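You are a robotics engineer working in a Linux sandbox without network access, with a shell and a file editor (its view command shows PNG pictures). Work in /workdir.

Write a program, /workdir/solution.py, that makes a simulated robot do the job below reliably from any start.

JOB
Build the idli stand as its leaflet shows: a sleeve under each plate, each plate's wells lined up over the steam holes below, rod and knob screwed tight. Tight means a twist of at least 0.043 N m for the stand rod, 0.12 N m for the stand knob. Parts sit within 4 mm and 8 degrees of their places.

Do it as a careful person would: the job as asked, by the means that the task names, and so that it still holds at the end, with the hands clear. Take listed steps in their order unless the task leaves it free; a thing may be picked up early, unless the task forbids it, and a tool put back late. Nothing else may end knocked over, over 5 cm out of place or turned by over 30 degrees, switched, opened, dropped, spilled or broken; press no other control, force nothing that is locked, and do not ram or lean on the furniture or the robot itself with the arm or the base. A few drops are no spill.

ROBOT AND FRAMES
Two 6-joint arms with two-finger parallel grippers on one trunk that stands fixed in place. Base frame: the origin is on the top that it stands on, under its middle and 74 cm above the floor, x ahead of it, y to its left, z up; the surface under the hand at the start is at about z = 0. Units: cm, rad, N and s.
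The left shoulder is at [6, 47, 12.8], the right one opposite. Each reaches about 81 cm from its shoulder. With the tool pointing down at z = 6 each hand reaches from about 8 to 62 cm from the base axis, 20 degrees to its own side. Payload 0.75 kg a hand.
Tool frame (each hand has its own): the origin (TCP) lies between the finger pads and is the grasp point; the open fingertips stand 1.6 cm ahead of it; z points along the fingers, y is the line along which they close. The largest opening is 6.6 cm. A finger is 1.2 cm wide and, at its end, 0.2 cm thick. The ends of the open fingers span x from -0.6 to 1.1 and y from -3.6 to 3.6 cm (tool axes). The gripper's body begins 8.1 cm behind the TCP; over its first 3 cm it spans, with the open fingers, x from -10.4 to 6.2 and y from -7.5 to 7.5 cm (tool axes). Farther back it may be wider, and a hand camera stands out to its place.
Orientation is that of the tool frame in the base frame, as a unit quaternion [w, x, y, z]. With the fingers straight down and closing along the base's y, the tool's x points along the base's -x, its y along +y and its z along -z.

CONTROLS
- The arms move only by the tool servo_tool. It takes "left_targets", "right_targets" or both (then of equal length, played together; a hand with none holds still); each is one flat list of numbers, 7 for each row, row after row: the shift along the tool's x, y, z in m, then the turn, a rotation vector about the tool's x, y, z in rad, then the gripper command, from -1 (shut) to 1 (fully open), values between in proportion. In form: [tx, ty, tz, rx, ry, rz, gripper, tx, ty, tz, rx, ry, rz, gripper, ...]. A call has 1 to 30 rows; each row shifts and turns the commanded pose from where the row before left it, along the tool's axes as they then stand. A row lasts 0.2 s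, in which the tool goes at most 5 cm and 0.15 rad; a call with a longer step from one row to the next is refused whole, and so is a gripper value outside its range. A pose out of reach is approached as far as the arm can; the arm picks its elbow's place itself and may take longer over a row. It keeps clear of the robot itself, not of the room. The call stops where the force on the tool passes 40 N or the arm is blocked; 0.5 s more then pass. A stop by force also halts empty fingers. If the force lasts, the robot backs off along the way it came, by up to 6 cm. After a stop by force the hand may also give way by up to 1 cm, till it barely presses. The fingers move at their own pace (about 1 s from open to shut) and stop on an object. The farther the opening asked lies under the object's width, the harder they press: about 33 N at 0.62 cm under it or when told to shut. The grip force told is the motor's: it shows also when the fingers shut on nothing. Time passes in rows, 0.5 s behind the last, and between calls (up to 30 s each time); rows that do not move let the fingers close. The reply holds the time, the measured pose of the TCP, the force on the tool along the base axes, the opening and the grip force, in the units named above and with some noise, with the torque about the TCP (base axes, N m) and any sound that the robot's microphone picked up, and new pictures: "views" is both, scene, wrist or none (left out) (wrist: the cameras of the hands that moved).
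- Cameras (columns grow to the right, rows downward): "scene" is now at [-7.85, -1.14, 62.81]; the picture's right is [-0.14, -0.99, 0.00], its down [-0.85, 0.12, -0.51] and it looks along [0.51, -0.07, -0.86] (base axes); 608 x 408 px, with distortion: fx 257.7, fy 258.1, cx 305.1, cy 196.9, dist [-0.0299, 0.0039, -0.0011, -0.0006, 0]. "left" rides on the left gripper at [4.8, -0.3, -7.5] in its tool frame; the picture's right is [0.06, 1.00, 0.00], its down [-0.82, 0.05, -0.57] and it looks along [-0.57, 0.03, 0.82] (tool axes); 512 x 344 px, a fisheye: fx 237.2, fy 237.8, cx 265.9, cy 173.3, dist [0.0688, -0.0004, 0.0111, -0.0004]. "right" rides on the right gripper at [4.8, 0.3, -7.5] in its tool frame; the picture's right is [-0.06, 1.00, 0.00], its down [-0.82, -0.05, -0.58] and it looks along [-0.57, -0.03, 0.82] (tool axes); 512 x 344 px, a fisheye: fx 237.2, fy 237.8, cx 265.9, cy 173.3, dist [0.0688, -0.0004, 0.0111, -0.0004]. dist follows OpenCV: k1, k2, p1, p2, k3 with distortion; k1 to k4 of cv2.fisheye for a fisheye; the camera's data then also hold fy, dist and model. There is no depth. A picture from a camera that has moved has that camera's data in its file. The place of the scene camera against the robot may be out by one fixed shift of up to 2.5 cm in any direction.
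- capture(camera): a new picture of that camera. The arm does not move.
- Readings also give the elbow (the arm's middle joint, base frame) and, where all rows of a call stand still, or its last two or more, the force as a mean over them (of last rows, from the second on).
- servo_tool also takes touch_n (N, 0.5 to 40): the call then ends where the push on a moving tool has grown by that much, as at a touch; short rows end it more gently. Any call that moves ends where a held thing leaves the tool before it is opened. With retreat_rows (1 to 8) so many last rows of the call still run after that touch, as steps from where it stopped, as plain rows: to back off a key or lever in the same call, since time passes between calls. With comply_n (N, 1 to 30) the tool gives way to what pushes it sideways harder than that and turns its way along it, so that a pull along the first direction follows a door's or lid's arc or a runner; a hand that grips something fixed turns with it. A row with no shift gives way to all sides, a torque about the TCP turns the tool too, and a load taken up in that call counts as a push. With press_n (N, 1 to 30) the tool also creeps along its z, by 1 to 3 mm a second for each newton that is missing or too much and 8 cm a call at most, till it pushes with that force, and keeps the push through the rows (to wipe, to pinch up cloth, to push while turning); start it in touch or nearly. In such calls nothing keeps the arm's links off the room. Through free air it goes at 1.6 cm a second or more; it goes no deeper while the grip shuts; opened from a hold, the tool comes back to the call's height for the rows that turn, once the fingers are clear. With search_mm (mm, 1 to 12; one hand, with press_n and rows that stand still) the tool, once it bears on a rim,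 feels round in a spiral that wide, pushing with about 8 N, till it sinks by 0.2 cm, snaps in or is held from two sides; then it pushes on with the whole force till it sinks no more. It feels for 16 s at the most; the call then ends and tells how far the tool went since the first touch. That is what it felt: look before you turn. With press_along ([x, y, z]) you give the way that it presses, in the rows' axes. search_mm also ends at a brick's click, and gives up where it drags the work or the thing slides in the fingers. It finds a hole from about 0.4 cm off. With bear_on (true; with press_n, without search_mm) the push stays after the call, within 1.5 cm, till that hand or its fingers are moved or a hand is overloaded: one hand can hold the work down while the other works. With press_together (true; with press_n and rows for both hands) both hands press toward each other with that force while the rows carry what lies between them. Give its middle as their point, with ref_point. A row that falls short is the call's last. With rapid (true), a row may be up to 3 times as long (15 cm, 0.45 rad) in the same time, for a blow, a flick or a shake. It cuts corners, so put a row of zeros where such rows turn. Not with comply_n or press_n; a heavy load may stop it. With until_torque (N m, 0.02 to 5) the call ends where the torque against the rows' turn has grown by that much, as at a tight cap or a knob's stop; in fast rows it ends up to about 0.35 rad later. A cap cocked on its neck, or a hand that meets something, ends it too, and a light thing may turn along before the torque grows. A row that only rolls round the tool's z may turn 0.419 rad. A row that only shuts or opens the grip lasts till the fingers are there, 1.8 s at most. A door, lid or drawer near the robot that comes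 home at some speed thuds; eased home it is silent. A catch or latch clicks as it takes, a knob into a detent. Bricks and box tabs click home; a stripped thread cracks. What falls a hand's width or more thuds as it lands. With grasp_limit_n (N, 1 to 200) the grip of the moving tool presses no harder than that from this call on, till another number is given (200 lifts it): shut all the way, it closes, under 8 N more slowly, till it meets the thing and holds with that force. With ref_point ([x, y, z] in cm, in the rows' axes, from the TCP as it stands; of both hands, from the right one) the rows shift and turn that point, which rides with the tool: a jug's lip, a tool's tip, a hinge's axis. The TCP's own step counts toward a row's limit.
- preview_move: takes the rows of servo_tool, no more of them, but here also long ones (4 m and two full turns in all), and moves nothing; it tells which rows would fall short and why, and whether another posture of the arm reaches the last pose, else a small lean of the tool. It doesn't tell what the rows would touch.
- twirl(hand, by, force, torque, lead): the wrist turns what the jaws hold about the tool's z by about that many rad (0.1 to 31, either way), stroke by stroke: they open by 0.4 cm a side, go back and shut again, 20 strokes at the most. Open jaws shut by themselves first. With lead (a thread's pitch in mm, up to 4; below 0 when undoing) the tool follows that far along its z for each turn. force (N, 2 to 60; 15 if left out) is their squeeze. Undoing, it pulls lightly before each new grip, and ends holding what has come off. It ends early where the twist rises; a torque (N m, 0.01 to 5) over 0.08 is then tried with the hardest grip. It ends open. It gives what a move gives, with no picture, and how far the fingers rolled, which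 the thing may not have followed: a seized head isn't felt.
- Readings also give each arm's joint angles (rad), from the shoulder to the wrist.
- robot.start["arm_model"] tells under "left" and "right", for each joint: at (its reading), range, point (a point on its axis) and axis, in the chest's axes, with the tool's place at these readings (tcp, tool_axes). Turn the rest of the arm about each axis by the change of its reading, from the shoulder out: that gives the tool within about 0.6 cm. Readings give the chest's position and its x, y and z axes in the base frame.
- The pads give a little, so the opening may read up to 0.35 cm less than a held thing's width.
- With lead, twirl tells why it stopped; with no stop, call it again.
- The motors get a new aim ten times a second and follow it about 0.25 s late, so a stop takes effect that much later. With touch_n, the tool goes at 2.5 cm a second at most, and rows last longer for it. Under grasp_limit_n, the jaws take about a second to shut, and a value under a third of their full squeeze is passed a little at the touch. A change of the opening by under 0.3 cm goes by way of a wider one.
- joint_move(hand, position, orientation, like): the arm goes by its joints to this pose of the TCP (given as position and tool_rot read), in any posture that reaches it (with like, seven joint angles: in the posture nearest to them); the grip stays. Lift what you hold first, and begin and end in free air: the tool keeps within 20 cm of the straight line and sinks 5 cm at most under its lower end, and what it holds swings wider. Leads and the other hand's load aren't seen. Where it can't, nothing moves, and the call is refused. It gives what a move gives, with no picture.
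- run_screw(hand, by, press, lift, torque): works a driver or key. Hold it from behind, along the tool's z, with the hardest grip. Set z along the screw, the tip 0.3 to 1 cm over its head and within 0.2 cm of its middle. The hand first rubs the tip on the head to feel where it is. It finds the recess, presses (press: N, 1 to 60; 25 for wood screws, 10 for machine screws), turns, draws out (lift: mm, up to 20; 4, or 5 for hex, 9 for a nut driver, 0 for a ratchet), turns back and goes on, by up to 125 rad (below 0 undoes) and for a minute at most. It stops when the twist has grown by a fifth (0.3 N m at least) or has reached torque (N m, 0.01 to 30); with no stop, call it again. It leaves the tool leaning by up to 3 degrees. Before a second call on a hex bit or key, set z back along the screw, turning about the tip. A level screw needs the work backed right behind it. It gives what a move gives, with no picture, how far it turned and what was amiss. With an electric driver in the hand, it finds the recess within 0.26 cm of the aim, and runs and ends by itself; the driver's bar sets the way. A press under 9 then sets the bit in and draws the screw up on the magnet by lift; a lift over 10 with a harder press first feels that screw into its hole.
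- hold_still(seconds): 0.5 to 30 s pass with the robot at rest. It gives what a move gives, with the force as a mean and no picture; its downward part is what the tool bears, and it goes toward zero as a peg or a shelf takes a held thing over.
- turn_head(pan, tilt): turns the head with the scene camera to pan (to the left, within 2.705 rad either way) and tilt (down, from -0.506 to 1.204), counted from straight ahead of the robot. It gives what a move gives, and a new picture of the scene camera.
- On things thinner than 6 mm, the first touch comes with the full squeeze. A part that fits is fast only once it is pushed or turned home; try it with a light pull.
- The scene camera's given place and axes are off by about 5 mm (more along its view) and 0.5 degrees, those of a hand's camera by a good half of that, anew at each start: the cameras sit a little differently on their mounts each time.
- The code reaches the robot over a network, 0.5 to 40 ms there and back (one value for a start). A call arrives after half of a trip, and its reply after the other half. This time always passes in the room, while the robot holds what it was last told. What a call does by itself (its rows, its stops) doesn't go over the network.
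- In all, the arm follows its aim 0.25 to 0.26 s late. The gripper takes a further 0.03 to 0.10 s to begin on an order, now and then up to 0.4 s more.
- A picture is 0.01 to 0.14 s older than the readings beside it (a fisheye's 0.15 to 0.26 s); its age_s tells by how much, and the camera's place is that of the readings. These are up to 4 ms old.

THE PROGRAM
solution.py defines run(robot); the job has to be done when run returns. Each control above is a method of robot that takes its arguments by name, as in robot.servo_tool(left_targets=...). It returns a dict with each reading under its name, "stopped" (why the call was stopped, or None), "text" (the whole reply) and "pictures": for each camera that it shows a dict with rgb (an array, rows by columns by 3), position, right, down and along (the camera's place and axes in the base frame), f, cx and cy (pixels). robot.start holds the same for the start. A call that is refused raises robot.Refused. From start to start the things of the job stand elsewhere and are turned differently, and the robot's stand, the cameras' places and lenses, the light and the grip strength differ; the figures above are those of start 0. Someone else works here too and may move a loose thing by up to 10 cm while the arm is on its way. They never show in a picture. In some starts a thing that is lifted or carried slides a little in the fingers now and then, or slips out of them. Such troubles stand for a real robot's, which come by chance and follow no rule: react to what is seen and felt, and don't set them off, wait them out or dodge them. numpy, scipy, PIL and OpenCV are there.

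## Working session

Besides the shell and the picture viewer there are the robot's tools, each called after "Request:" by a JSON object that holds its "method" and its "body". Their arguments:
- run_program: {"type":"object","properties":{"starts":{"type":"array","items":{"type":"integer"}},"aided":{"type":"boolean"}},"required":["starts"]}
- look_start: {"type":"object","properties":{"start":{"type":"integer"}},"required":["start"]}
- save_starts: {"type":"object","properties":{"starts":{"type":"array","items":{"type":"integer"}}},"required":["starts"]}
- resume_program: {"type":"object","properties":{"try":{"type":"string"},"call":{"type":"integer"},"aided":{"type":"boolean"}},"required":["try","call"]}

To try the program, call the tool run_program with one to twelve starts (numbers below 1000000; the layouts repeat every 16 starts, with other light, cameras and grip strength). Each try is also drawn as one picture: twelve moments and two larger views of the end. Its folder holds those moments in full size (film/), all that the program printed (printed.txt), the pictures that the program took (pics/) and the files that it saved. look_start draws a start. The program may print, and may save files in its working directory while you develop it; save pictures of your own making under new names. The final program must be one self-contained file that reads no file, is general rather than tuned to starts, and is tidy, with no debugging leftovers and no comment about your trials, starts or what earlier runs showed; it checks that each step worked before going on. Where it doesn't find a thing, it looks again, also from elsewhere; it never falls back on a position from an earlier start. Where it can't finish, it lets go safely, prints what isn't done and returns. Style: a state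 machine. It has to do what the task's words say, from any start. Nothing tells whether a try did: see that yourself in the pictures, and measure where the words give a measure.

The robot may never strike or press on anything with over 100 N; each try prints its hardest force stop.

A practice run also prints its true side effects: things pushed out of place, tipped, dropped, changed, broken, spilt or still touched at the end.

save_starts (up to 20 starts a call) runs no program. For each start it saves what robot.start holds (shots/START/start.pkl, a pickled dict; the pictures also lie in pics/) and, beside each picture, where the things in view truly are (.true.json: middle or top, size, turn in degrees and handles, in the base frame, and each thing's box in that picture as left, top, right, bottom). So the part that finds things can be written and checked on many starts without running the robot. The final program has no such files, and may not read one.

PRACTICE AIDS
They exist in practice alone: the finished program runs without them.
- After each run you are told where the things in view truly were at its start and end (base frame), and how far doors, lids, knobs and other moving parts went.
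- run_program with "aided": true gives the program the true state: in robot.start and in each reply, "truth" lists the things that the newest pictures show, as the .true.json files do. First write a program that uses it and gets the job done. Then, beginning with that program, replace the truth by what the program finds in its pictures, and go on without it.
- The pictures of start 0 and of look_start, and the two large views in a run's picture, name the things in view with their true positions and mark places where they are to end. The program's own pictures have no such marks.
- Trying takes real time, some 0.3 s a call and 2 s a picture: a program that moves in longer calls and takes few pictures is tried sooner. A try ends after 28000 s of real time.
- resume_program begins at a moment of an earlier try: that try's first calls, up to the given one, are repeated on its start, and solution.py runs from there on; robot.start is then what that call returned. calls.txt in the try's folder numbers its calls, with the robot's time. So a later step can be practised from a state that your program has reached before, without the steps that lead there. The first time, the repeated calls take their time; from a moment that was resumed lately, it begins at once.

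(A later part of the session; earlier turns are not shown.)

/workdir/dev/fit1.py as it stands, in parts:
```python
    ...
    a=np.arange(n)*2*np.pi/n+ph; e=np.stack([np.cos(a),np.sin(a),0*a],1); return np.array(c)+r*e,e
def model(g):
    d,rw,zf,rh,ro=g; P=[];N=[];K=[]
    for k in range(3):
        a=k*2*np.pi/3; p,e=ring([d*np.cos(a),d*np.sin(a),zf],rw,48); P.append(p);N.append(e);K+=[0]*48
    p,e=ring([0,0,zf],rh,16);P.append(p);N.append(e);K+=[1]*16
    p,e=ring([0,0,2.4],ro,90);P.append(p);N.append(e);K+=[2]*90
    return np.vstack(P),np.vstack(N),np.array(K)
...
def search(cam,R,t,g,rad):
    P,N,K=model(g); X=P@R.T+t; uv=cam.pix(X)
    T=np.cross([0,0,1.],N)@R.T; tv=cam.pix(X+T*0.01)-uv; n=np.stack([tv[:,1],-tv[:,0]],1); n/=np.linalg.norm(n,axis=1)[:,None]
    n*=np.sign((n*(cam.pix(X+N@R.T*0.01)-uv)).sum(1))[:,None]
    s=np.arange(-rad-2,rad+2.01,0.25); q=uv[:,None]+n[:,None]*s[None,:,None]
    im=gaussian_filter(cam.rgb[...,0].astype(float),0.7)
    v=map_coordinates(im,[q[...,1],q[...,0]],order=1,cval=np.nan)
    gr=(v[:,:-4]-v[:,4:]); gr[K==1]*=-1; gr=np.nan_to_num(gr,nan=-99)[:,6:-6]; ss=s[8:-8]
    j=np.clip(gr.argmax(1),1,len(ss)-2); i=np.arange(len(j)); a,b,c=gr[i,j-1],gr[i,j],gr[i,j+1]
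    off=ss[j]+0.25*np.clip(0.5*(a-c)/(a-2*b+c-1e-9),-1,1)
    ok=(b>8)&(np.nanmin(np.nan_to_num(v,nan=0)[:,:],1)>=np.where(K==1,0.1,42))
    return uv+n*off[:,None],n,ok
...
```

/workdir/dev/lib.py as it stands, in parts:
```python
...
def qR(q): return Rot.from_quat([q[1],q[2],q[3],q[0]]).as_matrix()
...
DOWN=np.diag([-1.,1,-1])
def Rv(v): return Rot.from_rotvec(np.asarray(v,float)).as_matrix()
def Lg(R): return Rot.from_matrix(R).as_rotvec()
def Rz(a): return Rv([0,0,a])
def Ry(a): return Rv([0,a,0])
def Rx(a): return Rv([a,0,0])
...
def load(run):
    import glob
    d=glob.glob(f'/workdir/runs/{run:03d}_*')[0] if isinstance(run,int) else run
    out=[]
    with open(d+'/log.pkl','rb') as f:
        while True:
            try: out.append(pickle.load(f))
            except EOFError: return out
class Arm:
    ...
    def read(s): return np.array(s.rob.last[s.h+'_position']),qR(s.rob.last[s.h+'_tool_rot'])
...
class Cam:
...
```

View /workdir/pics/a.png

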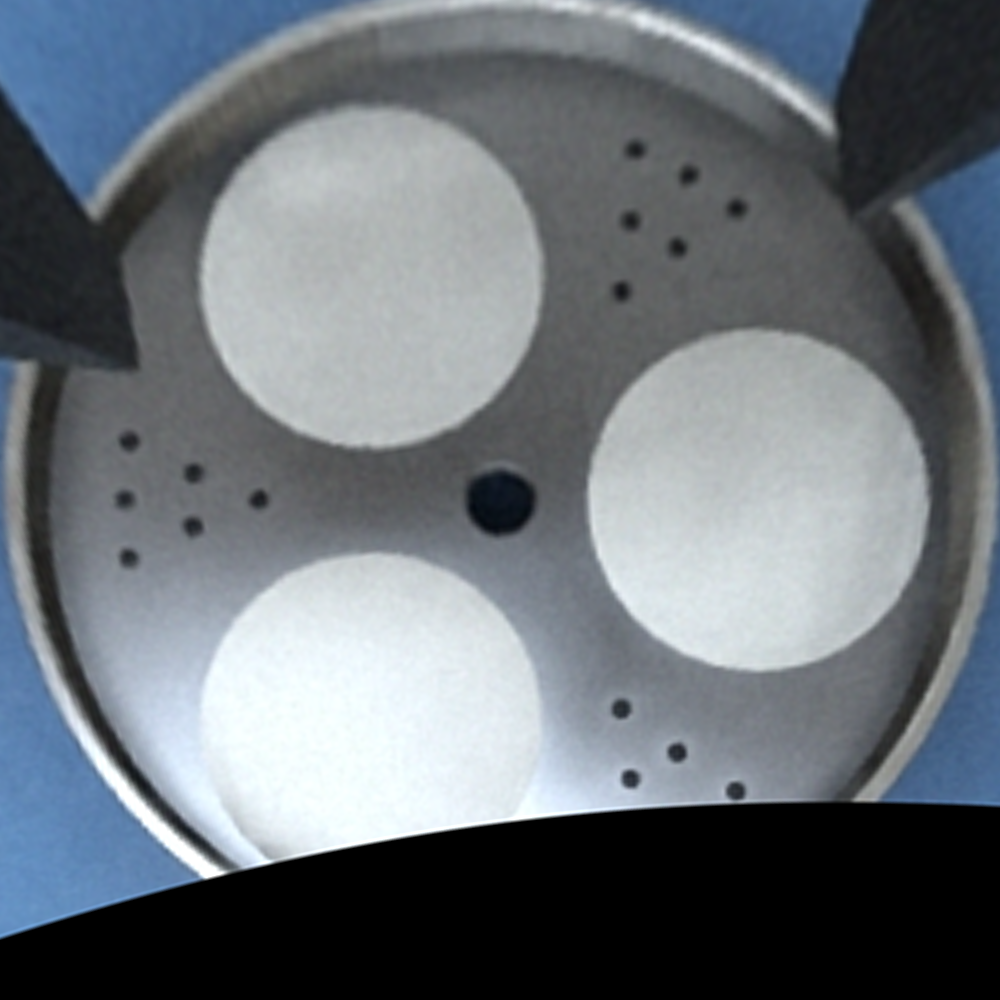

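```bash
cd /workdir
cat > dev/fit2.py <<'EOF'
import sys; sys.path.insert(0,'/workdir/dev')
from fit1 import *
G=[3.85,2.55,1.52,0.505,6.98]
def truecam(cam,plates,R0,p0,rads=(14,9,5,3,2)):
    R,p=R0,p0
    for rad in rads:
        D=[]
        for c,yaw in plates:
            Rp=Rz(np.radians(yaw)); t=R.T@(np.r_[c[:2],0]-p)
            if t[2]<1 or np.linalg.norm(t)>50: continue
            m,n,ok=search(cam,R.T@Rp,t,G,rad); P,N,K=model(G); ok&=K!=2 if np.linalg.norm(t)>25 else ok
            D.append((P[ok]@Rp.T+np.r_[c[:2],0],m[ok],n[ok]))
        if not D: return None
        P,m,n=[np.vstack([d[k] for d in D]) for k in range(3)]
        if len(P)<30: return None
        f=lambda x:((cam.pix((P-p-x[3:])@(Rv(x[:3])@R))-m)*n).sum(1)
        s=least_squares(f,np.zeros(6),loss='cauchy',f_scale=max(0.4,rad/5)); R=Rv(s.x[:3])@R;p=p+s.x[3:]
    return R,p,(abs(s.fun)<0.7).sum(),len(P),np.median(abs(s.fun))
if __name__=='__main__':
  import warnings; warnings.simplefilter('ignore')
  OUT={}
  for run in sys.argv[1:]:
    L=load('/workdir/runs/'+run); rng=np.random.default_rng(0); OUT[run]=[]
    prev={}
    for i,(nm,kw,r,note) in enumerate(L):
      for h in ('left','right'):
        if h not in r.get('pictures',{}) or h+'_position' not in r: continue
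        c=Cam(r['pictures'][h]); pl=[(np.array(t['centre']),t['yaw']) for t in r['truth'] if t['name']=='idli plate']
        Rt=qR(r[h+'_tool_rot']); pt=np.array(r[h+'_position'])
        best=None
        for k in range(25):
            if k==0 and h in prev: dR,dp=prev[h]
            else: dR,dp=Rv(rng.normal(0,0.04,3)),rng.normal(0,0.3,3)
            x=truecam(c,pl,dR@c.R,pt+dp+dR@(c.p-pt))
            if x and (best is None or x[2]>best[2]): best=x
            if best and best[2]>0.8*best[3] and best[2]>110: break
        if not best or best[2]<0.65*best[3]: print(i,'fail'); continue
        dR=best[0]@c.R.T; dp=best[1]-dR@(c.p-pt)-pt; prev[h]=dR,dp
        OUT[run].append((i,h,best[0],best[1],dR,dp))
        print(i,h[0],pt.round(1),'dp',dp.round(2),'dR',np.degrees(Lg(dR)).round(2),best[2],best[3],round(best[4],2))
    pickle.dump(OUT[run],open('/workdir/runs/'+run+'/true.pkl','wb'))
EOF
time python3 dev/fit2.py 004_start0 004_start16
```

```text
0 fail
0 r [27.4 -8.9 26.4] dp [-1.54  1.2   0.61] dR [-2.13 -4.01  6.54] 108 137 0.27
2 r [ 28.1 -20.   19.8] dp [-1.63  5.33  0.7 ] dR [-4.91 -4.12 -8.22] 138 207 0.34
3 fail
7 fail
9 fail
13 fail
14 fail
18 fail
20 fail
24 fail
25 fail
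29 fail
31 fail
35 fail
36 fail
37 fail
38 fail
39 fail
40 r [ 28.8 -20.1   9.4] dp [-0.96  1.52 -0.12] dR [-1.69 -5.64 -1.94] 117 168 0.39
41 fail
42 fail
43 fail
44 r [ 35.  -20.1  20.2] dp [-2.72  3.37 -1.2 ] dR [-8.29 -3.09 -8.11] 109 158 0.35
45 r [ 26.  -42.6   9.7] dp [1.96 0.41 0.13] dR [-6.03 -2.03  3.26] 104 135 0.19
46 fail
47 r [ 46.6 -30.9  10.1] dp [ 0.12 -0.74  0.11] dR [-4.98 -4.44 31.54] 217 224 0.16
48 r [ 47.2 -30.9  21. ] dp [ 0.19 -0.28  0.04] dR [-5.59 -4.22 29.43] 146 151 0.15
49 r [28.8 -8.4 20.1] dp [-1.27  1.15  0.53] dR [-2.36 -5.53 -2.2 ] 93 136 0.27
50 r [28.8  2.1 19.9] dp [-1.31  2.41 -0.  ] dR [-3.89 -3.98 -5.42] 85 91 0.16
51 r [29.   2.2 11.2] dp [-0.66  2.24  0.36] dR [-2.42 -4.64 -1.4 ] 109 164 0.35
52 r [28.9  5.7 12. ] dp [2.73 1.65 0.03] dR [-1.18 -5.49 10.27] 100 114 0.23
53 fail
0 l [31.7 15.6 24.2] dp [0.53 1.4  0.29] dR [0.15 1.06 7.23] 118 180 0.35
0 fail
2 r [ 28.1 -19.7  19.8] dp [-1.2   5.35  0.23] dR [-4.92 -4.01 -8.32] 140 206 0.31
3 fail
7 fail
9 fail
13 fail
14 fail
18 fail
20 fail
24 fail
25 r [ 29.  -18.8   8.7] dp [0.56 0.21 0.  ] dR [-2.73 -1.77  1.81] 96 147 0.49
29 r [ 28.9 -19.    8.8] dp [ 0.2   0.51 -0.13] dR [-4.85 -3.9   6.64] 127 176 0.39
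31 r [ 28.8 -19.1   9.2] dp [ 0.23  0.49 -0.14] dR [-5.02 -3.88  6.51] 126 175 0.38
35 r [ 29.  -19.    9.3] dp [ 0.11  0.33 -0.08] dR [-4.23 -4.35  6.55] 134 166 0.26
36 r [ 29.1 -18.9   9.2] dp [ 0.3   0.68 -0.12] dR [-5.76 -3.39  6.37] 118 171 0.45
37 fail
38 r [ 28.9 -20.   24.4] dp [-1.59  4.67 -0.21] dR [-5.2  -3.75 -9.34] 145 220 0.36
39 r [ 29.1 -19.9   8.4] dp [-0.88  2.   -0.06] dR [-2.96 -4.49 -1.21] 105 145 0.23
40 r [ 28.8 -20.2   9.4] dp [-1.19  1.46 -0.26] dR [-1.66 -5.33 -1.75] 106 157 0.37
41 fail
42 fail
43 fail
44 r [ 35.  -20.1  20.1] dp [1.23 1.63 1.8 ] dR [-2.74 -2.93 -2.26] 108 164 0.44
45 fail
46 fail
47 r [ 46.6 -31.   10.1] dp [ 0.06 -0.65 -0.01] dR [-4.77 -4.02 31.69] 219 226 0.16
48 r [ 47.  -30.9  21. ] dp [-0.   -0.46 -0.19] dR [-4.94 -4.59 29.42] 142 146 0.13
49 r [28.8 -8.2 20.1] dp [-1.36  1.33  0.42] dR [-2.43 -4.95 -2.18] 96 138 0.35
50 r [29.   1.9 20.2] dp [-1.28  2.52  0.02] dR [-3.77 -3.03 -5.52] 85 104 0.18
51 fail
52 r [29.   5.7 11.9] dp [ 2.54  1.66 -0.25] dR [-1.54 -5.08 10.41] 104 121 0.21
53 fail
real	3m40.625s
user	3m18.359s
sys	0m21.458s
```

```bash
cd /workdir
python3 - <<'EOF'
s=open('dev/fit1.py').read()
s=s.replace("im=gaussian_filter(cam.rgb[...,0].astype(float),0.7)","if not hasattr(cam,'im'): cam.im=gaussian_filter(cam.rgb[...,0].astype(float),0.7)\n    im=cam.im")
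s=s.replace("def model(g):","import functools\ndef model(g): return _model(tuple(g))\n@functools.lru_cache(8)\ndef _model(g):")
open('dev/fit1.py','w').write(s)
s=open('dev/fit2.py').read()
s=s.replace("np.radians(yaw)","np.radians(yaw-30)")
s=s.replace("""        f=lambda x:((cam.pix((P-p-x[3:])@(Rv(x[:3])@R))-m)*n).sum(1)
        s=least_squares(f,np.zeros(6),loss='cauchy',f_scale=max(0.4,rad/5)); R=Rv(s.x[:3])@R;p=p+s.x[3:]
    return R,p,(abs(s.fun)<0.7).sum(),len(P),np.median(abs(s.fun))""","""        for it in range(5):
            X=(P-p)@R; e=((cam.pix(X)-m)*n).sum(1)
            g=np.stack([((cam.pix(X+1e-4*a)-m)*n).sum(1)-e for a in np.eye(3)],1)/1e-4
            J=np.hstack([np.cross(X,g),g]); sc=max(0.4,rad/(2+it)); w=1/(1+(e/sc)**2)
            x=-np.linalg.solve(J.T@(J*w[:,None])+np.diag([300.]*3+[3]*3)*(rad>3),J.T@(w*e))
            R=R@Rv(x[:3]).T; p=p-R@x[3:]
    return R,p,(abs(e)<0.7).sum(),len(P),np.median(abs(e))""")
s=s.replace("print(i,'fail'); continue","continue")
open('dev/fit2.py','w').write(s)
EOF
export OMP_NUM_THREADS=1; time python3 dev/fit2.py 004_start0 004_start16
```

```text
0 l [34.3 23.8 23.1] dp [-0.33  0.57 -0.16] dR [1.27 2.75 0.23] 178 207 0.23
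0 r [27.4 -8.9 26.4] dp [0.25 0.31 0.01] dR [-2.75 -6.05 -2.1 ] 465 494 0.16
2 r [ 28.1 -20.   19.8] dp [0.55 0.76 0.73] dR [-3.38 -5.52  0.44] 402 430 0.2
3 r [ 29.  -19.1   9.5] dp [0.36 0.1  0.09] dR [-3.23 -4.95  2.24] 305 334 0.21
7 r [ 29.1 -19.2   9.2] dp [0.34 0.13 0.08] dR [-3.26 -4.96  2.28] 307 340 0.2
9 r [ 29.8 -19.2   9.2] dp [0.15 0.14 0.07] dR [-3.46 -4.76  2.4 ] 289 322 0.19
13 r [ 29.5 -19.    9.2] dp [0.4  0.05 0.07] dR [-3.36 -4.87  2.24] 293 322 0.2
14 r [ 29.  -19.    8.9] dp [0.49 0.1  0.13] dR [-3.16 -5.01  2.28] 305 336 0.22
18 r [ 28.9 -18.9   9. ] dp [0.36 0.09 0.07] dR [-3.24 -4.98  2.3 ] 310 341 0.2
20 r [ 28.9 -18.2   9.2] dp [0.44 0.03 0.05] dR [-3.23 -4.93  2.13] 309 340 0.19
24 r [ 29.  -18.4   9. ] dp [0.35 0.13 0.11] dR [-3.13 -5.03  2.28] 308 340 0.21
25 r [ 28.9 -18.9   8.6] dp [0.35 0.23 0.18] dR [-3.07 -5.08  2.42] 311 342 0.21
29 r [ 28.9 -19.1   8.8] dp [0.37 0.09 0.07] dR [-3.22 -4.99  2.36] 299 342 0.22
31 r [ 28.8 -19.2   9.4] dp [ 0.36  0.07 -0.01] dR [-3.28 -5.01  2.25] 313 343 0.21
35 r [ 29.  -19.    9.4] dp [0.34 0.05 0.07] dR [-3.53 -4.86  2.2 ] 309 341 0.21
36 r [ 29.  -18.9   9.3] dp [0.32 0.09 0.12] dR [-3.33 -4.91  2.24] 304 338 0.2
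37 r [ 28.7 -20.1  13.3] dp [0.47 0.   0.05] dR [-3.56 -5.23  1.46] 444 479 0.22
38 r [ 29.  -19.8  24.6] dp [ 0.49 -0.14  0.18] dR [-3.45 -5.49 -0.83] 408 427 0.19
39 r [ 29.  -20.    8.5] dp [0.36 0.12 0.15] dR [-3.27 -4.92  2.41] 333 369 0.24
40 r [ 28.8 -20.1   9.4] dp [ 0.43 -0.03  0.02] dR [-3.28 -4.9   2.02] 259 305 0.24
41 r [ 28.9 -20.    9.5] dp [0.53 0.14 0.11] dR [-3.48 -4.84  2.23] 339 375 0.2
42 r [ 33.  -20.   10.2] dp [-0.01 -0.32 -0.54] dR [-5.92 -4.25  1.91] 358 410 0.25
43 r [ 22.  -20.    7.9] dp [0.18 1.43 0.8 ] dR [ 0.52 -4.88  3.62] 349 391 0.22
44 r [ 35.  -20.1  20.2] dp [-0.05  0.04 -0.69] dR [-6.73 -4.31 -0.03] 316 356 0.19
46 r [ 25.8 -43.   21.6] dp [ 0.24 -0.8  -0.03] dR [-6.64 -2.17 -0.49] 370 384 0.17
47 r [ 46.6 -30.9  10.1] dp [0.12 0.09 0.11] dR [-5.89 -2.97  1.57] 217 224 0.17
48 r [ 47.2 -30.9  21. ] dp [ 0.55 -0.39 -0.07] dR [-4.8  -1.95 -0.49] 132 140 0.16
49 r [28.8 -8.4 20.1] dp [0.26 0.15 0.03] dR [-2.76 -5.87 -0.59] 197 202 0.17
50 r [28.8  2.1 19.9] dp [-0.29  0.29 -0.6 ] dR [-3.   -5.04 -3.19] 111 115 0.13
51 r [29.   2.2 11.2] dp [-0.02  0.48  0.12] dR [-2.51 -6.13 -0.52] 284 310 0.17
52 r [28.9  5.7 12. ] dp [-0.35  0.3   0.  ] dR [-1.77 -5.98 -2.66] 257 285 0.17
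53 r [ 11.6 -23.3  13.9] dp [1.1  0.37 0.02] dR [-1.05 -6.21  1.58] 288 338 0.16
0 l [31.7 15.6 24.2] dp [-0.05  0.39  0.27] dR [0.31 2.68 0.21] 386 414 0.18
0 r [ 32.7 -13.1  23. ] dp [ 0.34  0.35 -0.12] dR [-3.5  -5.33 -1.13] 339 365 0.19
2 r [ 28.1 -19.7  19.8] dp [0.98 0.8  0.37] dR [-3.22 -5.26  0.31] 401 422 0.2
3 r [ 29.  -18.8   9.5] dp [ 0.18  0.11 -0.05] dR [-3.15 -4.45  2.38] 299 321 0.18
7 r [ 29.3 -19.1   9.2] dp [ 0.17  0.15 -0.07] dR [-3.14 -4.48  2.43] 291 326 0.21
9 r [ 29.8 -19.1   9.1] dp [ 0.09  0.2  -0.08] dR [-3.48 -4.28  2.47] 289 325 0.2
13 r [ 29.6 -18.9   9.1] dp [ 0.26  0.13 -0.08] dR [-3.36 -4.37  2.39] 289 325 0.19
14 r [ 29.2 -19.    8.8] dp [ 0.3   0.14 -0.04] dR [-3.18 -4.48  2.39] 292 329 0.21
18 r [ 29.  -18.9   8.9] dp [ 0.2   0.15 -0.08] dR [-3.3  -4.43  2.45] 293 324 0.2
20 r [ 29.  -18.2   9.1] dp [ 0.24  0.02 -0.09] dR [-3.14 -4.46  2.28] 298 327 0.19
24 r [ 29.  -18.4   9. ] dp [ 0.18  0.25 -0.06] dR [-3.15 -4.52  2.44] 307 340 0.21
25 r [ 29.  -18.8   8.7] dp [ 0.1   0.29 -0.05] dR [-3.13 -4.54  2.51] 304 335 0.2
29 r [ 28.9 -19.    8.8] dp [ 0.19  0.16 -0.09] dR [-3.13 -4.54  2.48] 293 332 0.2
31 r [ 28.8 -19.1   9.2] dp [ 0.21  0.14 -0.13] dR [-3.25 -4.51  2.38] 304 325 0.19
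35 r [ 29.  -19.    9.3] dp [ 0.2   0.14 -0.07] dR [-3.47 -4.35  2.37] 293 324 0.2
36 r [ 29.1 -18.9   9.2] dp [ 0.2   0.14 -0.04] dR [-3.31 -4.42  2.38] 292 327 0.22
37 r [ 28.9 -20.1  13.3] dp [ 0.44  0.18 -0.06] dR [-3.31 -5.04  1.59] 438 472 0.21
38 r [ 28.9 -20.   24.4] dp [ 0.53  0.02 -0.02] dR [-3.25 -5.28 -0.66] 407 426 0.18
39 r [ 29.1 -19.9   8.4] dp [ 0.34  0.28 -0.02] dR [-3.05 -4.66  2.61] 323 360 0.24
40 r [ 28.8 -20.2   9.4] dp [ 0.24 -0.09 -0.08] dR [-3.5  -4.36  2.39] 242 282 0.2
41 r [ 28.9 -20.1   9.6] dp [ 0.67  0.21 -0.02] dR [-3.42 -4.92  2.34] 348 376 0.23
42 r [ 32.9 -20.   10.1] dp [-0.07 -0.18 -0.67] dR [-5.66 -4.1   1.89] 357 398 0.26
43 r [ 22.2 -19.9   7.8] dp [0.15 1.68 0.65] dR [ 0.58 -4.44  4.04] 336 384 0.24
44 r [ 35.  -20.1  20.1] dp [-0.2   0.25 -0.81] dR [-6.64 -4.16 -0.19] 313 345 0.17
45 r [ 26.  -42.7   9.9] dp [ 0.25 -0.46  0.04] dR [-5.92 -1.84  2.16] 327 350 0.18
46 r [ 25.8 -42.9  21.4] dp [ 0.18 -0.62 -0.14] dR [-6.48 -2.07 -0.42] 307 328 0.17
47 r [ 46.6 -31.   10.1] dp [ 0.04  0.21 -0.01] dR [-5.57 -2.62  1.73] 219 226 0.17
48 r [ 47.  -30.9  21. ] dp [ 0.04  0.18 -0.21] dR [-5.88 -3.23 -0.51] 143 145 0.14
49 r [28.8 -8.2 20.1] dp [ 0.11  0.27 -0.13] dR [-2.72 -5.47 -0.54] 191 201 0.16
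50 r [29.   1.9 20.2] dp [-0.36  0.41 -0.65] dR [-2.85 -4.34 -3.3 ] 96 98 0.14
51 r [29.   1.9 11. ] dp [-0.    0.68 -0.14] dR [-2.25 -6.03 -0.53] 271 298 0.18
52 r [29.   5.7 11.9] dp [-0.49  0.31 -0.27] dR [-2.01 -5.37 -2.5 ] 259 285 0.16
real	0m5.439s
user	0m5.270s
sys	0m0.100s
```

```bash
cd /workdir; cat > dev/kin.py <<'EOF'
import sys; sys.path.insert(0,'/workdir/dev')
from lib import *
from scipy.optimize import least_squares
JI=[0,1,3,4,5,6]
def fk(m,q,chest=np.array([0,0,12.8])):
    R=np.eye(3);t=chest.copy(); ax=[];pt=[]
    for j in JI:
        a=np.array(m['axis'][j]);a/=np.linalg.norm(a);p=np.array(m['point'][j])
        ax.append(R@a);pt.append(R@p+t)
        Q=Rv(a*(q[j]-m['at'][j])); t=t+R@(p-Q@p); R=R@Q
    return R@np.array(m['tcp'])+t,R@np.array(m['tool_axes']).T,np.array(ax),np.array(pt)
def data(run,hand):
    L=load('/workdir/runs/'+run); m=L[0][2]['arm_model'][hand]; D=[]
    for i,h,R,p,dR,dp in pickle.load(open('/workdir/runs/'+run+'/true.pkl','rb')):
        if h!=hand: continue
        r=L[i][2]; q=np.array(r[h+'_joint angles']); c=Cam(r['pictures'][h])
        tp,tR,ax,pt=fk(m,q)
        D.append(dict(i=i,q=q,ax=ax,pt=pt,tp=np.array(r[h+'_position']),tR=qR(r[h+'_tool_rot']),cR=c.R,cp=c.p,R=R,p=p,fkerr=tp-r[h+'_position'],r=r))
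    return D
def grav(d):
    ms=[(0.5,(d['pt'][1]+d['pt'][2])/2,1),(0.6,(d['pt'][2]+d['pt'][4])/2,2),(0.8,d['pt'][4]*.6+d['tp']*.4,4)]
    return np.array([sum(m*0.0981*np.dot(np.cross(c-d['pt'][j],[0,0,-1]),d['ax'][j]) for m,c,k in ms if j<=k) for j in range(6)])
def pred(d,dq,mount,base=np.zeros(6)):
    R=d['cR']@Rv(mount[:3]); p=d['cp']+d['cR']@mount[3:]
    for j in range(5,-1,-1):
        Q=Rv(d['ax'][j]*dq[j]); R=Q@R; p=d['pt'][j]+Q@(p-d['pt'][j])
    Q=Rv(base[:3]); return Q@R,d['pt'][0]+Q@(p-d['pt'][0])+base[3:]
def res(d,R,p):
    dR=d['R']@R.T; v=R[:,2]*15
    return np.r_[Lg(dR)*15,d['p']+dR@v-p-v]
if __name__=='__main__':
    for run in sys.argv[2:]:
        D=data(run,sys.argv[1]); print(len(D),np.abs([d['fkerr'] for d in D]).max(0))
        for d in D: d['g']=grav(d)
        for name,pr in (('off+mount',[10]*6+[1e-5]*6+[.1]*3+[1]*3+[1e-5]*6),('+grav',[10]*6+[1]*6+[.1]*3+[1]*3+[1e-5]*6),('+base',[10]*6+[1]*6+[.1]*3+[1]*3+[.1]*3+[2]*3)):
            pr=np.array(pr)
            f=lambda x:np.concatenate([res(d,*pred(d,x[:6]+x[6:12]*d['g'],x[12:18],x[18:])) for d in D]+[0.05*x/pr])
            s=least_squares(f,np.zeros(24),loss='soft_l1',f_scale=0.1); x=s.x; E=s.fun[:-24].reshape(-1,6)
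            print(name,'off',np.degrees(x[:6]).round(2),'g',np.degrees(x[6:12]).round(2),'mount',np.degrees(x[12:15]).round(2),x[15:18].round(2),'base',np.degrees(x[18:21]).round(2),x[21:].round(2)); print('   med',np.median(abs(E),0),'rms',E.std(0))
        if len(sys.argv)==3:
            for d,e in zip(D,E): print(d['i'],np.degrees(e[:3]/15).round(2),e[3:].round(2))
EOF
python3 dev/kin.py right 004_start0; python3 dev/kin.py right 004_start16 | head -7
```

```text
31 [0.069 0.06  0.058]
off+mount off [ 2.51  0.25 -0.32 -6.34 -0.27 -0.69] g [ 0.  0. -0.  0.  0. -0.] mount [-0.08 -2.24  2.92] [ 0.47 -0.07 -0.03] base [-0. -0.  0.] [-0.  0. -0.]
   med [0.025 0.031 0.013 0.057 0.044 0.038] rms [0.082 0.065 0.03  0.093 0.17  0.18 ]
+grav off [ 2.52  0.11  0.12 -6.34 -0.21 -0.61] g [ 0.    0.02 -0.16  0.17  0.3   0.  ] mount [-0.06 -2.2   2.85] [ 0.47 -0.09  0.  ] base [-0. -0.  0.] [-0.  0. -0.]
   med [0.028 0.024 0.013 0.055 0.041 0.046] rms [0.08  0.064 0.03  0.094 0.169 0.174]
+base off [ 2.25 -0.13  0.64 -6.39 -0.04  1.53] g [-0.    0.05 -0.28  0.81  0.56  0.  ] mount [-0.07 -0.74  0.94] [ 0.2  -0.09 -0.02] base [ 0.11 -0.16  0.  ] [-0.09  0.29 -0.14]
   med [0.02  0.016 0.011 0.023 0.04  0.049] rms [0.076 0.058 0.029 0.084 0.166 0.169]
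0 [-0.08 -0.19 -0.16] [ 0.03  0.04 -0.06]
2 [ 0.24 -0.05  0.28] [-0.02  0.82  0.59]
3 [ 0.01 -0.01  0.03] [-0.    0.02  0.02]
7 [ 0.01 -0.04  0.04] [-0.02  0.06  0.01]
9 [-0.13  0.1   0.15] [-0.21  0.07 -0.01]
13 [-0.07  0.02 -0.01] [ 0.05 -0.03 -0.01]
14 [ 0.1  -0.07 -0.02] [0.13 0.03 0.07]
18 [-0.01 -0.04  0.  ] [0.01 0.01 0.  ]
20 [-0.06  0.06 -0.11] [ 0.09 -0.09 -0.03]
24 [ 0.06 -0.05  0.02] [0.   0.04 0.04]
25 [ 0.15 -0.13  0.09] [-0.    0.16  0.13]
29 [ 0.02 -0.04  0.04] [-0.    0.02  0.  ]
31 [-0.01 -0.02  0.02] [-0.02  0.01 -0.09]
35 [-0.27  0.11 -0.03] [-0.03 -0.05 -0.02]
36 [-0.09  0.03 -0.01] [-0.04 -0.    0.04]
37 [ 0.01 -0.06 -0.02] [-0.04 -0.06 -0.05]
38 [ 0.26 -0.08  0.04] [-0.01 -0.07  0.04]
39 [ 0.08 -0.15 -0.01] [-0.02 -0.04  0.1 ]
40 [ 0.03 -0.01 -0.24] [ 0.02  0.01 -0.05]
41 [-0.02 -0.    0.02] [-0.03 -0.02  0.03]
42 [ 0.02 -0.02 -0.15] [-0.07  0.02  0.04]
43 [0.   0.21 0.04] [-0.05 -0.01 -0.02]
44 [-0.07 -0.06 -0.07] [-0.    0.05  0.  ]
46 [-0.51 -0.2  -0.05] [ 0.04  0.17 -0.13]
47 [-0.38 -0.2   0.08] [-0.   -0.02  0.08]
48 [1.02 0.96 0.25] [ 0.35 -0.26 -0.23]
49 [-0.    0.07  0.01] [ 0.01 -0.02 -0.07]
50 [-0.88  0.6  -0.1 ] [-0.02 -0.15 -0.61]
51 [-0.17  0.08  0.02] [ 0.01 -0.01  0.09]
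52 [ 0.28 -0.04 -0.23] [-0.01 -0.08  0.06]
53 [-0.23 -0.01  0.08] [ 0.06 -0.   -0.1 ]
31 [0.068 0.059 0.061]
off+mount off [ 2.53  0.44 -0.36 -6.4  -0.18 -1.09] g [-0.  0. -0.  0. -0.  0.] mount [-0.01 -2.12  3.43] [ 0.64 -0.11 -0.03] base [-0. -0.  0.] [-0.  0.  0.]
   med [0.026 0.022 0.017 0.077 0.051 0.026] rms [0.06  0.067 0.03  0.12  0.137 0.131]
+grav off [ 2.53  0.06  0.29 -6.4  -0.11 -1.65] g [ 0.    0.05 -0.22  0.31  0.34  0.  ] mount [ 0.06 -2.45  3.86] [ 0.7  -0.14  0.06] base [-0. -0.  0.] [-0.  0.  0.]
   med [0.027 0.029 0.017 0.082 0.051 0.033] rms [0.056 0.059 0.031 0.12  0.136 0.119]
+base off [ 2.24 -1.15  0.88 -6.51  0.05  2.48] g [-0.    0.09 -0.33  0.4   0.43 -0.  ] mount [0.   0.18 0.33] [ 0.25 -0.16 -0.  ] base [-0.56  0.49  0.  ] [-0.12  0.31 -0.12]
   med [0.023 0.014 0.018 0.026 0.031 0.029] rms [0.045 0.039 0.027 0.086 0.133 0.119]
```

```bash
cd /workdir
cat > dev/k2.py <<'EOF'
import sys; sys.path.insert(0,'/workdir/dev')
from lib import *
UP=np.hypot(30,6);FO=30.;TO=19.97;BEND=np.arctan2(6,30)
R0=Ry(-np.pi/2)@DOWN
def sh(h): return np.array([6,47. if h=='left' else -47.,12.8])
def sg(h): return np.array([-1,1,1,-1,1,-1.]) if h=='left' else np.ones(6)
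def qof(r,h): return np.array(r[h+'_joint angles'])[[0,1,3,4,5,6]]*sg(h)
def FK(h,q):
    A=Rz(q[0]); e=sh(h)+A@Ry(q[1]+BEND-np.pi/2)[:,0]*UP; B=A@Ry(q[1]+q[2]-np.pi/2); w=e+B[:,0]*FO
    R=B@Rx(q[3])@Ry(q[4])@Rx(q[5])@R0; return w+R[:,2]*TO,R
def IK(h,p,R):
    w=p-R[:,2]*TO-sh(h); d=np.linalg.norm(w); q1=np.arctan2(w[1],w[0])
    c=(d*d-UP*UP-FO*FO)/(2*UP*FO)
    if c>1: return None
    b=np.arccos(c); el=np.arcsin(w[2]/d)+np.arctan2(FO*np.sin(b),UP+FO*np.cos(b))
    q2=np.pi/2-BEND-el;q3=b+BEND
    M=(Rz(q1)@Ry(q2+q3-np.pi/2)).T@R@R0.T
    return np.array([q1,q2,q3,np.arctan2(M[1,0],-M[2,0]),np.arccos(M[0,0]),np.arctan2(M[0,1],M[0,2])])
if __name__=='__main__':
    L=load('/workdir/runs/004_start0'); E=[];qp=None
    for i,(nm,kw,r,note) in enumerate(L[:50]):
        if i<2: continue
        h='right'; q=qof(r,h); p,R=FK(h,q); E.append(np.r_[p-r[h+'_position'],Lg(R@qR(r[h+'_tool_rot']).T)])
        qc=IK(h,note[1],note[2])
        if qp is not None: print(i,'dcmd',((qc-qp)*1000).round(0).astype(int),'moved',((q-qm)*1000).round(0).astype(int),'cmd-meas',((qc-q)*1000).round(0).astype(int))
        qp=qc;qm=q
    print(np.mean(E,0),np.std(E,0))
EOF
python3 dev/k2.py
```

```text
3 dcmd [  -4  142  206    0 -348 -904] moved [   0  114  217   -3 -352 -897] cmd-meas [ 2 15 -2 -2 -4 -3]
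4 dcmd [-2  2 -3  0  1 -2] moved [ 0  3  0  0  0 -2] cmd-meas [ 0 14 -4 -2 -3 -3]
5 dcmd [-2  2 -3  0  1 -2] moved [ 0  3  0  0  0 -1] cmd-meas [-2 13 -7 -2 -2 -4]
6 dcmd [-2  2 -3  0  1 -2] moved [-1  2  0  0  0 -2] cmd-meas [-3 13 -9 -2 -2 -4]
7 dcmd [-2  2 -3  0  1 -2] moved [-4  0 -2  0 -2 -4] cmd-meas [ -1  15 -10  -2   1  -2]
8 dcmd [-4  4 -5  0  1 -4] moved [-3  2  0  0  0 -3] cmd-meas [ -3  17 -15  -2   2  -4]
9 dcmd [ -8   8 -10   0   3  -8] moved [-11   9 -12   0   0 -11] cmd-meas [  0  15 -14  -2   5  -1]
10 dcmd [ 2 -2  3  0 -1  2] moved [ 0  0  0  0  0 -1] cmd-meas [  2  13 -11  -2   4   2]
11 dcmd [ 2 -2  3  0 -1  2] moved [2 0 0 0 0 0] cmd-meas [ 2 11 -8 -2  4  4]
12 dcmd [ 4 -4  5  0 -1  4] moved [3 1 0 0 2 3] cmd-meas [ 3  7 -3 -2  0  5]
13 dcmd [ 4 -4  5  0 -1  4] moved [ 4 -1  0  0  0  5] cmd-meas [ 4  4  2 -2 -1  5]
14 dcmd [ 8 -8 10  0 -3  8] moved [10  0  9  0  0 11] cmd-meas [ 2 -4  3 -2 -4  2]
15 dcmd [ 2  2 -3  0  1  2] moved [ 0  0  0  0 -2  0] cmd-meas [ 4 -2  0 -2 -1  4]
16 dcmd [ 2  2 -3  0  1  2] moved [2 0 0 0 0 3] cmd-meas [ 4  1 -3 -2  0  3]
17 dcmd [ 2  2 -3  0  1  2] moved [2 0 0 0 0 0] cmd-meas [ 3  3 -6 -2  1  4]
18 dcmd [ 2  2 -3  0  1  2] moved [0 0 0 0 0 0] cmd-meas [ 5  5 -9 -2  2  6]
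19 dcmd [ 3  5 -6  0  2  3] moved [ 5  0 -6  0  0  6] cmd-meas [  4  10 -10  -2   3   4]
20 dcmd [  7   9 -13   0   3   7] moved [  9   7 -12   0   2   7] cmd-meas [  1  12 -10  -2   4   3]
21 dcmd [-2 -2  3  0 -1 -2] moved [ 0  1 -2  0  0  0] cmd-meas [ 0  9 -5 -2  4  2]
22 dcmd [-2 -2  3  0 -1 -2] moved [0 0 0 0 0 0] cmd-meas [-2  7 -2 -2  3  0]
23 dcmd [-3 -5  6  0 -2 -3] moved [-2  0  0  0  0  0] cmd-meas [-3  2  4 -2  1 -3]
24 dcmd [-3 -5  6  0 -2 -3] moved [-3  0  6  0  0 -4] cmd-meas [-4 -3  5 -2  0 -3]
25 dcmd [-7 -9 12  0 -3 -7] moved [-7 -1 15  0 -4 -5] cmd-meas [ -4 -11   2  -2   0  -5]
26 dcmd [ 0 -1 -2  0  3  0] moved [-2 -2  2  0  0 -2] cmd-meas [ -2 -10  -2  -2   4  -3]
27 dcmd [ 0 -1 -2  0  3  0] moved [-2 -2  0  0  0 -2] cmd-meas [  0 -10  -3  -2   7  -1]
28 dcmd [ 0 -1 -2  0  3  0] moved [ 0 -2  0  0  4  0] cmd-meas [ 0 -9 -5 -2  6 -1]
29 dcmd [ 0 -1 -2  0  3  0] moved [0 0 0 0 1 0] cmd-meas [  0 -11  -7  -2   8  -1]
30 dcmd [ 0 -3 -4  0  6  0] moved [ 0 -3 -3  0 11  0] cmd-meas [  0 -10  -8  -2   4  -1]
31 dcmd [ 0 -5 -7  0 13  0] moved [ 0 -4 -7  0 10  0] cmd-meas [  0 -12  -8  -2   6  -1]
32 dcmd [ 0  1  2  0 -3  0] moved [ 0 -1  0  0  0  0] cmd-meas [ 0 -9 -6 -2  3 -1]
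33 dcmd [ 0  1  2  0 -3  0] moved [0 0 0 0 0 0] cmd-meas [ 0 -8 -4 -2  0 -1]
34 dcmd [ 0  3  4  0 -6  0] moved [ 0  0  0  0 -1  0] cmd-meas [ 0 -5 -1 -2 -5 -1]
35 dcmd [ 0  3  4  0 -6  0] moved [ 0  0  0  0 -6  0] cmd-meas [ 0 -3  3 -2 -6 -1]
36 dcmd [  0   6   7   0 -13   0] moved [  0   0   5   0 -14   0] cmd-meas [ 0  3  5 -2 -5 -1]
37 dcmd [-18 -83 -72   0 155 882] moved [-17 -70 -58   3 147 871] cmd-meas [ -1 -10  -9  -5   4  10]
38 dcmd [   0  -40 -322    0  363    0] moved [   0  -38 -331    0  361    2] cmd-meas [ -1 -12   0  -5   5   8]
39 dcmd [   0  116  442    0 -558    0] moved [  -2   92  438    0 -546    0] cmd-meas [ 1 11  4 -5 -7  8]
40 dcmd [    0   -29   -36     0    65 -1500] moved [    2    -3   -28    -2    56 -1492] cmd-meas [ -1 -15  -4  -3   2   0]
41 dcmd [   0    0    0    0    0 2500] moved [   0   -2   -4    0    5 2494] cmd-meas [ -1 -13   0  -3  -3   6]
42 dcmd [ -229   334  -401   289   479 -1274] moved [ -232   317  -399   290   475 -1267] cmd-meas [ 2  5 -2 -4  1 -1]
43 dcmd [ 701 -488  761 -916 -707 1129] moved [ 701 -476  754 -916 -703 1127] cmd-meas [ 2 -7  5 -4 -3  1]
44 dcmd [ -747   534 -1141   987  1118 -1047] moved [ -747   522 -1135   988  1115 -1047] cmd-meas [ 3  5 -1 -5  1  1]
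45 dcmd [-393 -873 1286 -360 -902 -476] moved [-389 -855 1286 -348 -913 -480] cmd-meas [ -2 -14  -1 -17  11   5]
46 dcmd [   0  -95 -345    0  440    0] moved [ -16 -112 -329    0  445  -12] cmd-meas [ 14   3 -17 -17   6  17]
47 dcmd [ 175  849 -533    0 -317  175] moved [ 189  850 -545   -3 -304  183] cmd-meas [  0   3  -4 -14  -7   9]
48 dcmd [   0  -52 -328    0  380    0] moved [  -5  -25 -333    0  370    2] cmd-meas [  5 -24   1 -14   3   7]
49 dcmd [ 666   45    0    0  -45 -334] moved [ 668    2   24   -9  -52 -327] cmd-meas [  3  19 -23  -5  10   0]
[ 0.024  0.034 -0.    -0.     0.001  0.001] [0.026 0.026 0.026 0.001 0.001 0.001]
```

```bash
cd /workdir
cat > solution.py <<'EOF'
import sys; sys.path.insert(0,'/workdir/dev')
from k2 import *
def run(robot):
    rob=Rec(robot); A={h:Arm(rob,h) for h in ('left','right')}
    T=robot.start['truth']; rng=np.random.default_rng(int(robot.start['left_position'][0]*100))
    pl=[np.array(t['centre']) for t in T if t['name']=='idli plate']
    for h,s in (('left',1),('right',-1)):
        A[h].go([22,25*s,28],show=False);A[h].go([30,47*s,30],DOWN,show=False)
    rob.turn_head(pan=0.,tilt=1.0)
    for h,s in (('left',1),('right',-1)):
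        a=A[h]; mine=sorted([p for p in pl if p[1]*s>0],key=lambda p:abs(p[1])); n=0
        for k in range(2000):
            c=mine[n//5]
            az=np.arctan2(c[1]-47*s,c[0]-6)
            ax=rng.uniform(0,6.28); R=Rv(np.array([np.cos(ax),np.sin(ax),0])*rng.uniform(0,.6))@Rz(az+rng.uniform(-1.8,1.8))@DOWN
            p=c-R@np.array([-.35+rng.uniform(-.2,.2),rng.uniform(-.4,.4),.9])*rng.uniform(14,28)-R@np.array([4.8,0,-7.5])
            q=IK(h,p,R)
            if q is None or not 9<p[2]<30 or q[2]<.4 or not .6<q[4]<2.1 or np.hypot(*(p-sh(h))[:2])<20 or np.hypot(*p[:2])<20 or (p[0]>30 and abs(p[1])<26): continue
            a.go(p,R,hold=2,views='wrist',show=False); n+=1
            if n==5*len(mine): break
        a.go([30,47*s,30],DOWN,show=False)
EOF
```

```text
(no output)
```

Request:
{"method": "run_program", "body": {"starts": [2,5,9,12], "aided": true}}

```text
start 2: the program ran to its end; ended at 92 s after 37 calls; force stops 1, the hardest at 40 N; side effects: none; picture: runs/005_start2/film.png
truly, at the start (base frame, cm): idli stand foot middle [28.1, -0.1, 0.9], turned -104.0 degrees; spacer sleeve middle [42.2, 9.8, 1.4], turned 154.0 degrees; idli plate middle [30.9, 16.7, 1.2], turned -89.0 degrees; spacer sleeve middle [21.7, -12.7, 1.4], turned -112.0 degrees; idli plate middle [31.7, -26.0, 1.2], turned -53.0 degrees; spacer sleeve middle [46.4, -19.7, 1.4], turned 149.0 degrees; idli plate middle [32.9, 34.2, 1.2], turned 108.0 degrees; spacer sleeve middle [17.1, 0.0, 1.4], turned 172.0 degrees; idli plate middle [30.9, -49.0, 1.2], turned -56.0 degrees; spacer sleeve middle [44.2, -15.2, 1.0], turned -178.0 degrees; idli plate middle [55.0, 30.2, 1.2], turned 173.0 degrees; spacer sleeve middle [50.0, 2.0, 1.4], turned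 -1.0 degrees; idli plate middle [52.1, -34.6, 1.2], turned 8.0 degrees; stand rod middle [41.5, 3.4, 11.6], turned -88.0 degrees; stand knob middle [11.4, -12.0, 1.6], turned -156.0 degrees; sleeve holder middle [42.0, -3.7, 2.0], turned -88.0 degrees
truly, at the end (base frame, cm): idli stand foot middle [28.1, -0.1, 0.9], turned -104.0 degrees; spacer sleeve middle [42.2, 9.8, 1.4], turned 154.0 degrees; idli plate middle [30.9, 16.7, 1.2], turned -89.0 degrees; spacer sleeve middle [21.7, -12.7, 1.4], turned -112.0 degrees; idli plate middle [31.7, -26.0, 1.2], turned -53.0 degrees; spacer sleeve middle [46.4, -19.7, 1.4], turned 149.0 degrees; idli plate middle [32.9, 34.2, 1.2], turned 108.0 degrees; spacer sleeve middle [17.1, 0.0, 1.4], turned 172.0 degrees; idli plate middle [30.9, -49.0, 1.2], turned -56.0 degrees; spacer sleeve middle [44.2, -15.2, 1.0], turned -178.0 degrees; idli plate middle [55.0, 30.2, 1.2], turned 173.0 degrees; spacer sleeve middle [50.0, 2.0, 1.4], turned -1.0 degrees; idli plate middle [52.1, -34.6, 1.2], turned 8.0 degrees; stand rod middle [41.5, 3.4, 11.6], turned -88.0 degrees; stand knob middle [11.4, -12.0, 1.6], turned -156.0 degrees

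start 5: the program ran to its end; ended at 91 s after 37 calls; force stops 0; side effects: none; picture: runs/005_start5/film.png
truly, at the start (base frame, cm): idli stand foot middle [30.6, -6.7, 0.9], turned -71.0 degrees; spacer sleeve middle [36.6, -19.1, 1.4], turned 103.0 degrees; idli plate middle [28.6, 10.6, 1.2], turned -90.0 degrees; spacer sleeve middle [13.4, -14.7, 1.4], turned 170.0 degrees; idli plate middle [32.1, -32.2, 1.2], turned -34.0 degrees; spacer sleeve middle [46.5, -11.6, 2.4], turned -55.0 degrees; idli plate middle [22.6, 30.4, 1.2], turned -55.0 degrees; spacer sleeve middle [17.7, -13.3, 1.4], turned -12.0 degrees; idli plate middle [21.0, -60.3, 1.2], turned 149.0 degrees; spacer sleeve middle [47.9, 11.1, 1.4], turned -141.0 degrees; idli plate middle [48.2, 30.3, 1.2], turned -170.0 degrees; spacer sleeve middle [9.0, -11.3, 1.4], turned -153.0 degrees; idli plate middle [54.7, -42.3, 1.2], turned 113.0 degrees; stand rod middle [44.7, -1.1, 11.6], turned -91.0 degrees; stand knob middle [29.4, -18.8, 1.6], turned -126.0 degrees; sleeve holder middle [44.8, -8.2, 2.0], turned -91.0 degrees
truly, at the end (base frame, cm): idli stand foot middle [30.6, -6.7, 0.9], turned -71.0 degrees; spacer sleeve middle [36.6, -19.1, 1.4], turned 103.0 degrees; idli plate middle [28.6, 10.6, 1.2], turned -90.0 degrees; spacer sleeve middle [13.4, -14.7, 1.4], turned 170.0 degrees; idli plate middle [32.1, -32.2, 1.2], turned -34.0 degrees; spacer sleeve middle [46.5, -11.6, 2.4], turned -55.0 degrees; idli plate middle [22.6, 30.4, 1.2], turned -55.0 degrees; spacer sleeve middle [17.7, -13.3, 1.4], turned -12.0 degrees; idli plate middle [21.0, -60.3, 1.2], turned 149.0 degrees; spacer sleeve middle [47.9, 11.1, 1.4], turned -141.0 degrees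; idli plate middle [48.2, 30.3, 1.2], turned -170.0 degrees; spacer sleeve middle [9.0, -11.3, 1.4], turned -153.0 degrees; idli plate middle [54.7, -42.3, 1.2], turned 113.0 degrees; stand rod middle [44.7, -1.1, 11.6], turned -91.0 degrees; stand knob middle [29.4, -18.8, 1.6], turned -126.0 degrees

start 9: the program ran to its end; ended at 97 s after 37 calls; force stops 1, the hardest at 50 N; side effects: none; picture: runs/005_start9/film.png
truly, at the start (base frame, cm): idli stand foot middle [26.3, -13.8, 0.9], turned -98.0 degrees; spacer sleeve middle [19.1, -1.7, 1.4], turned 21.0 degrees; idli plate middle [23.4, 9.0, 1.2], turned -90.0 degrees; spacer sleeve middle [8.6, -2.4, 1.4], turned -24.0 degrees; idli plate middle [28.8, -36.9, 1.2], turned 97.0 degrees; spacer sleeve middle [10.1, -16.8, 1.4], turned -154.0 degrees; idli plate middle [22.4, 31.8, 1.2], turned 143.0 degrees; spacer sleeve middle [42.2, -6.7, 2.4], turned 75.0 degrees; idli plate middle [15.6, -63.7, 1.2], turned 60.0 degrees; spacer sleeve middle [15.8, -24.7, 1.4], turned -103.0 degrees; idli plate middle [47.8, 23.0, 1.2], turned 138.0 degrees; spacer sleeve middle [35.7, 2.0, 1.4], turned -79.0 degrees; idli plate middle [51.0, -44.5, 1.2], turned 75.0 degrees; stand rod middle [38.5, -5.4, 11.6], turned -90.0 degrees; stand knob middle [37.0, -25.1, 1.6], turned 176.0 degrees; sleeve holder middle [38.7, -12.5, 2.0], turned -90.0 degrees
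truly, at the end (base frame, cm): idli stand foot middle [26.3, -13.8, 0.9], turned -98.0 degrees; spacer sleeve middle [19.1, -1.7, 1.4], turned 21.0 degrees; idli plate middle [23.4, 9.0, 1.2], turned -90.0 degrees; spacer sleeve middle [8.6, -2.4, 1.4], turned -24.0 degrees; idli plate middle [28.8, -36.9, 1.2], turned 97.0 degrees; spacer sleeve middle [10.1, -16.8, 1.4], turned -154.0 degrees; idli plate middle [22.4, 31.8, 1.2], turned 143.0 degrees; spacer sleeve middle [42.2, -6.7, 2.4], turned 75.0 degrees; idli plate middle [15.6, -63.7, 1.2], turned 60.0 degrees; spacer sleeve middle [15.8, -24.7, 1.4], turned -103.0 degrees; idli plate middle [47.8, 23.0, 1.2], turned 138.0 degrees; spacer sleeve middle [35.7, 2.0, 1.4], turned -79.0 degrees; idli plate middle [51.0, -44.5, 1.2], turned 75.0 degrees; stand rod middle [38.5, -5.4, 11.6], turned -90.0 degrees; stand knob middle [37.0, -25.1, 1.6], turned 176.0 degrees

start 12: the program ran to its end; ended at 107 s after 37 calls; force stops 0; side effects: none; picture: runs/005_start12/film.png
truly, at the start (base frame, cm): idli stand foot middle [30.3, 3.0, 0.9], turned -95.0 degrees; spacer sleeve middle [46.8, 24.6, 1.4], turned -105.0 degrees; idli plate middle [27.4, 25.9, 1.2], turned -86.0 degrees; spacer sleeve middle [38.1, 20.2, 1.4], turned -78.0 degrees; idli plate middle [24.9, -21.8, 1.2], turned 16.0 degrees; spacer sleeve middle [50.2, 5.7, 1.4], turned -14.0 degrees; idli plate middle [25.9, 44.4, 1.2], turned 63.0 degrees; spacer sleeve middle [44.2, -19.4, 1.4], turned -23.0 degrees; idli plate middle [25.4, -45.5, 1.2], turned 12.0 degrees; spacer sleeve middle [43.8, 18.9, 1.4], turned -36.0 degrees; idli plate middle [50.3, 46.6, 1.2], turned 88.0 degrees; spacer sleeve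 middle [16.0, 4.5, 1.4], turned -175.0 degrees; idli plate middle [47.3, -39.8, 1.2], turned 155.0 degrees; stand rod middle [42.6, 9.2, 11.6], turned -91.0 degrees; stand knob middle [22.2, -9.5, 1.6], turned -165.0 degrees; sleeve holder middle [42.7, 2.2, 2.0], turned -91.0 degrees
truly, at the end (base frame, cm): idli stand foot middle [30.3, 3.0, 0.9], turned -95.0 degrees; spacer sleeve middle [46.8, 24.6, 1.4], turned -105.0 degrees; idli plate middle [27.4, 25.9, 1.2], turned -86.0 degrees; spacer sleeve middle [38.1, 20.2, 1.4], turned -78.0 degrees; idli plate middle [24.9, -21.8, 1.2], turned 16.0 degrees; spacer sleeve middle [50.2, 5.7, 1.4], turned -14.0 degrees; idli plate middle [25.9, 44.4, 1.2], turned 63.0 degrees; spacer sleeve middle [44.2, -19.4, 1.4], turned -23.0 degrees; idli plate middle [25.4, -45.5, 1.2], turned 12.0 degrees; spacer sleeve middle [43.8, 18.9, 1.4], turned -36.0 degrees; idli plate middle [50.3, 46.6, 1.2], turned 88.0 degrees; spacer sleeve middle [16.0, 4.5, 1.4], turned -175.0 degrees; idli plate middle [47.3, -39.8, 1.2], turned 155.0 degrees; stand rod middle [42.6, 9.2, 11.6], turned -91.0 degrees; stand knob middle [22.2, -9.5, 1.6], turned -165.0 degrees
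```

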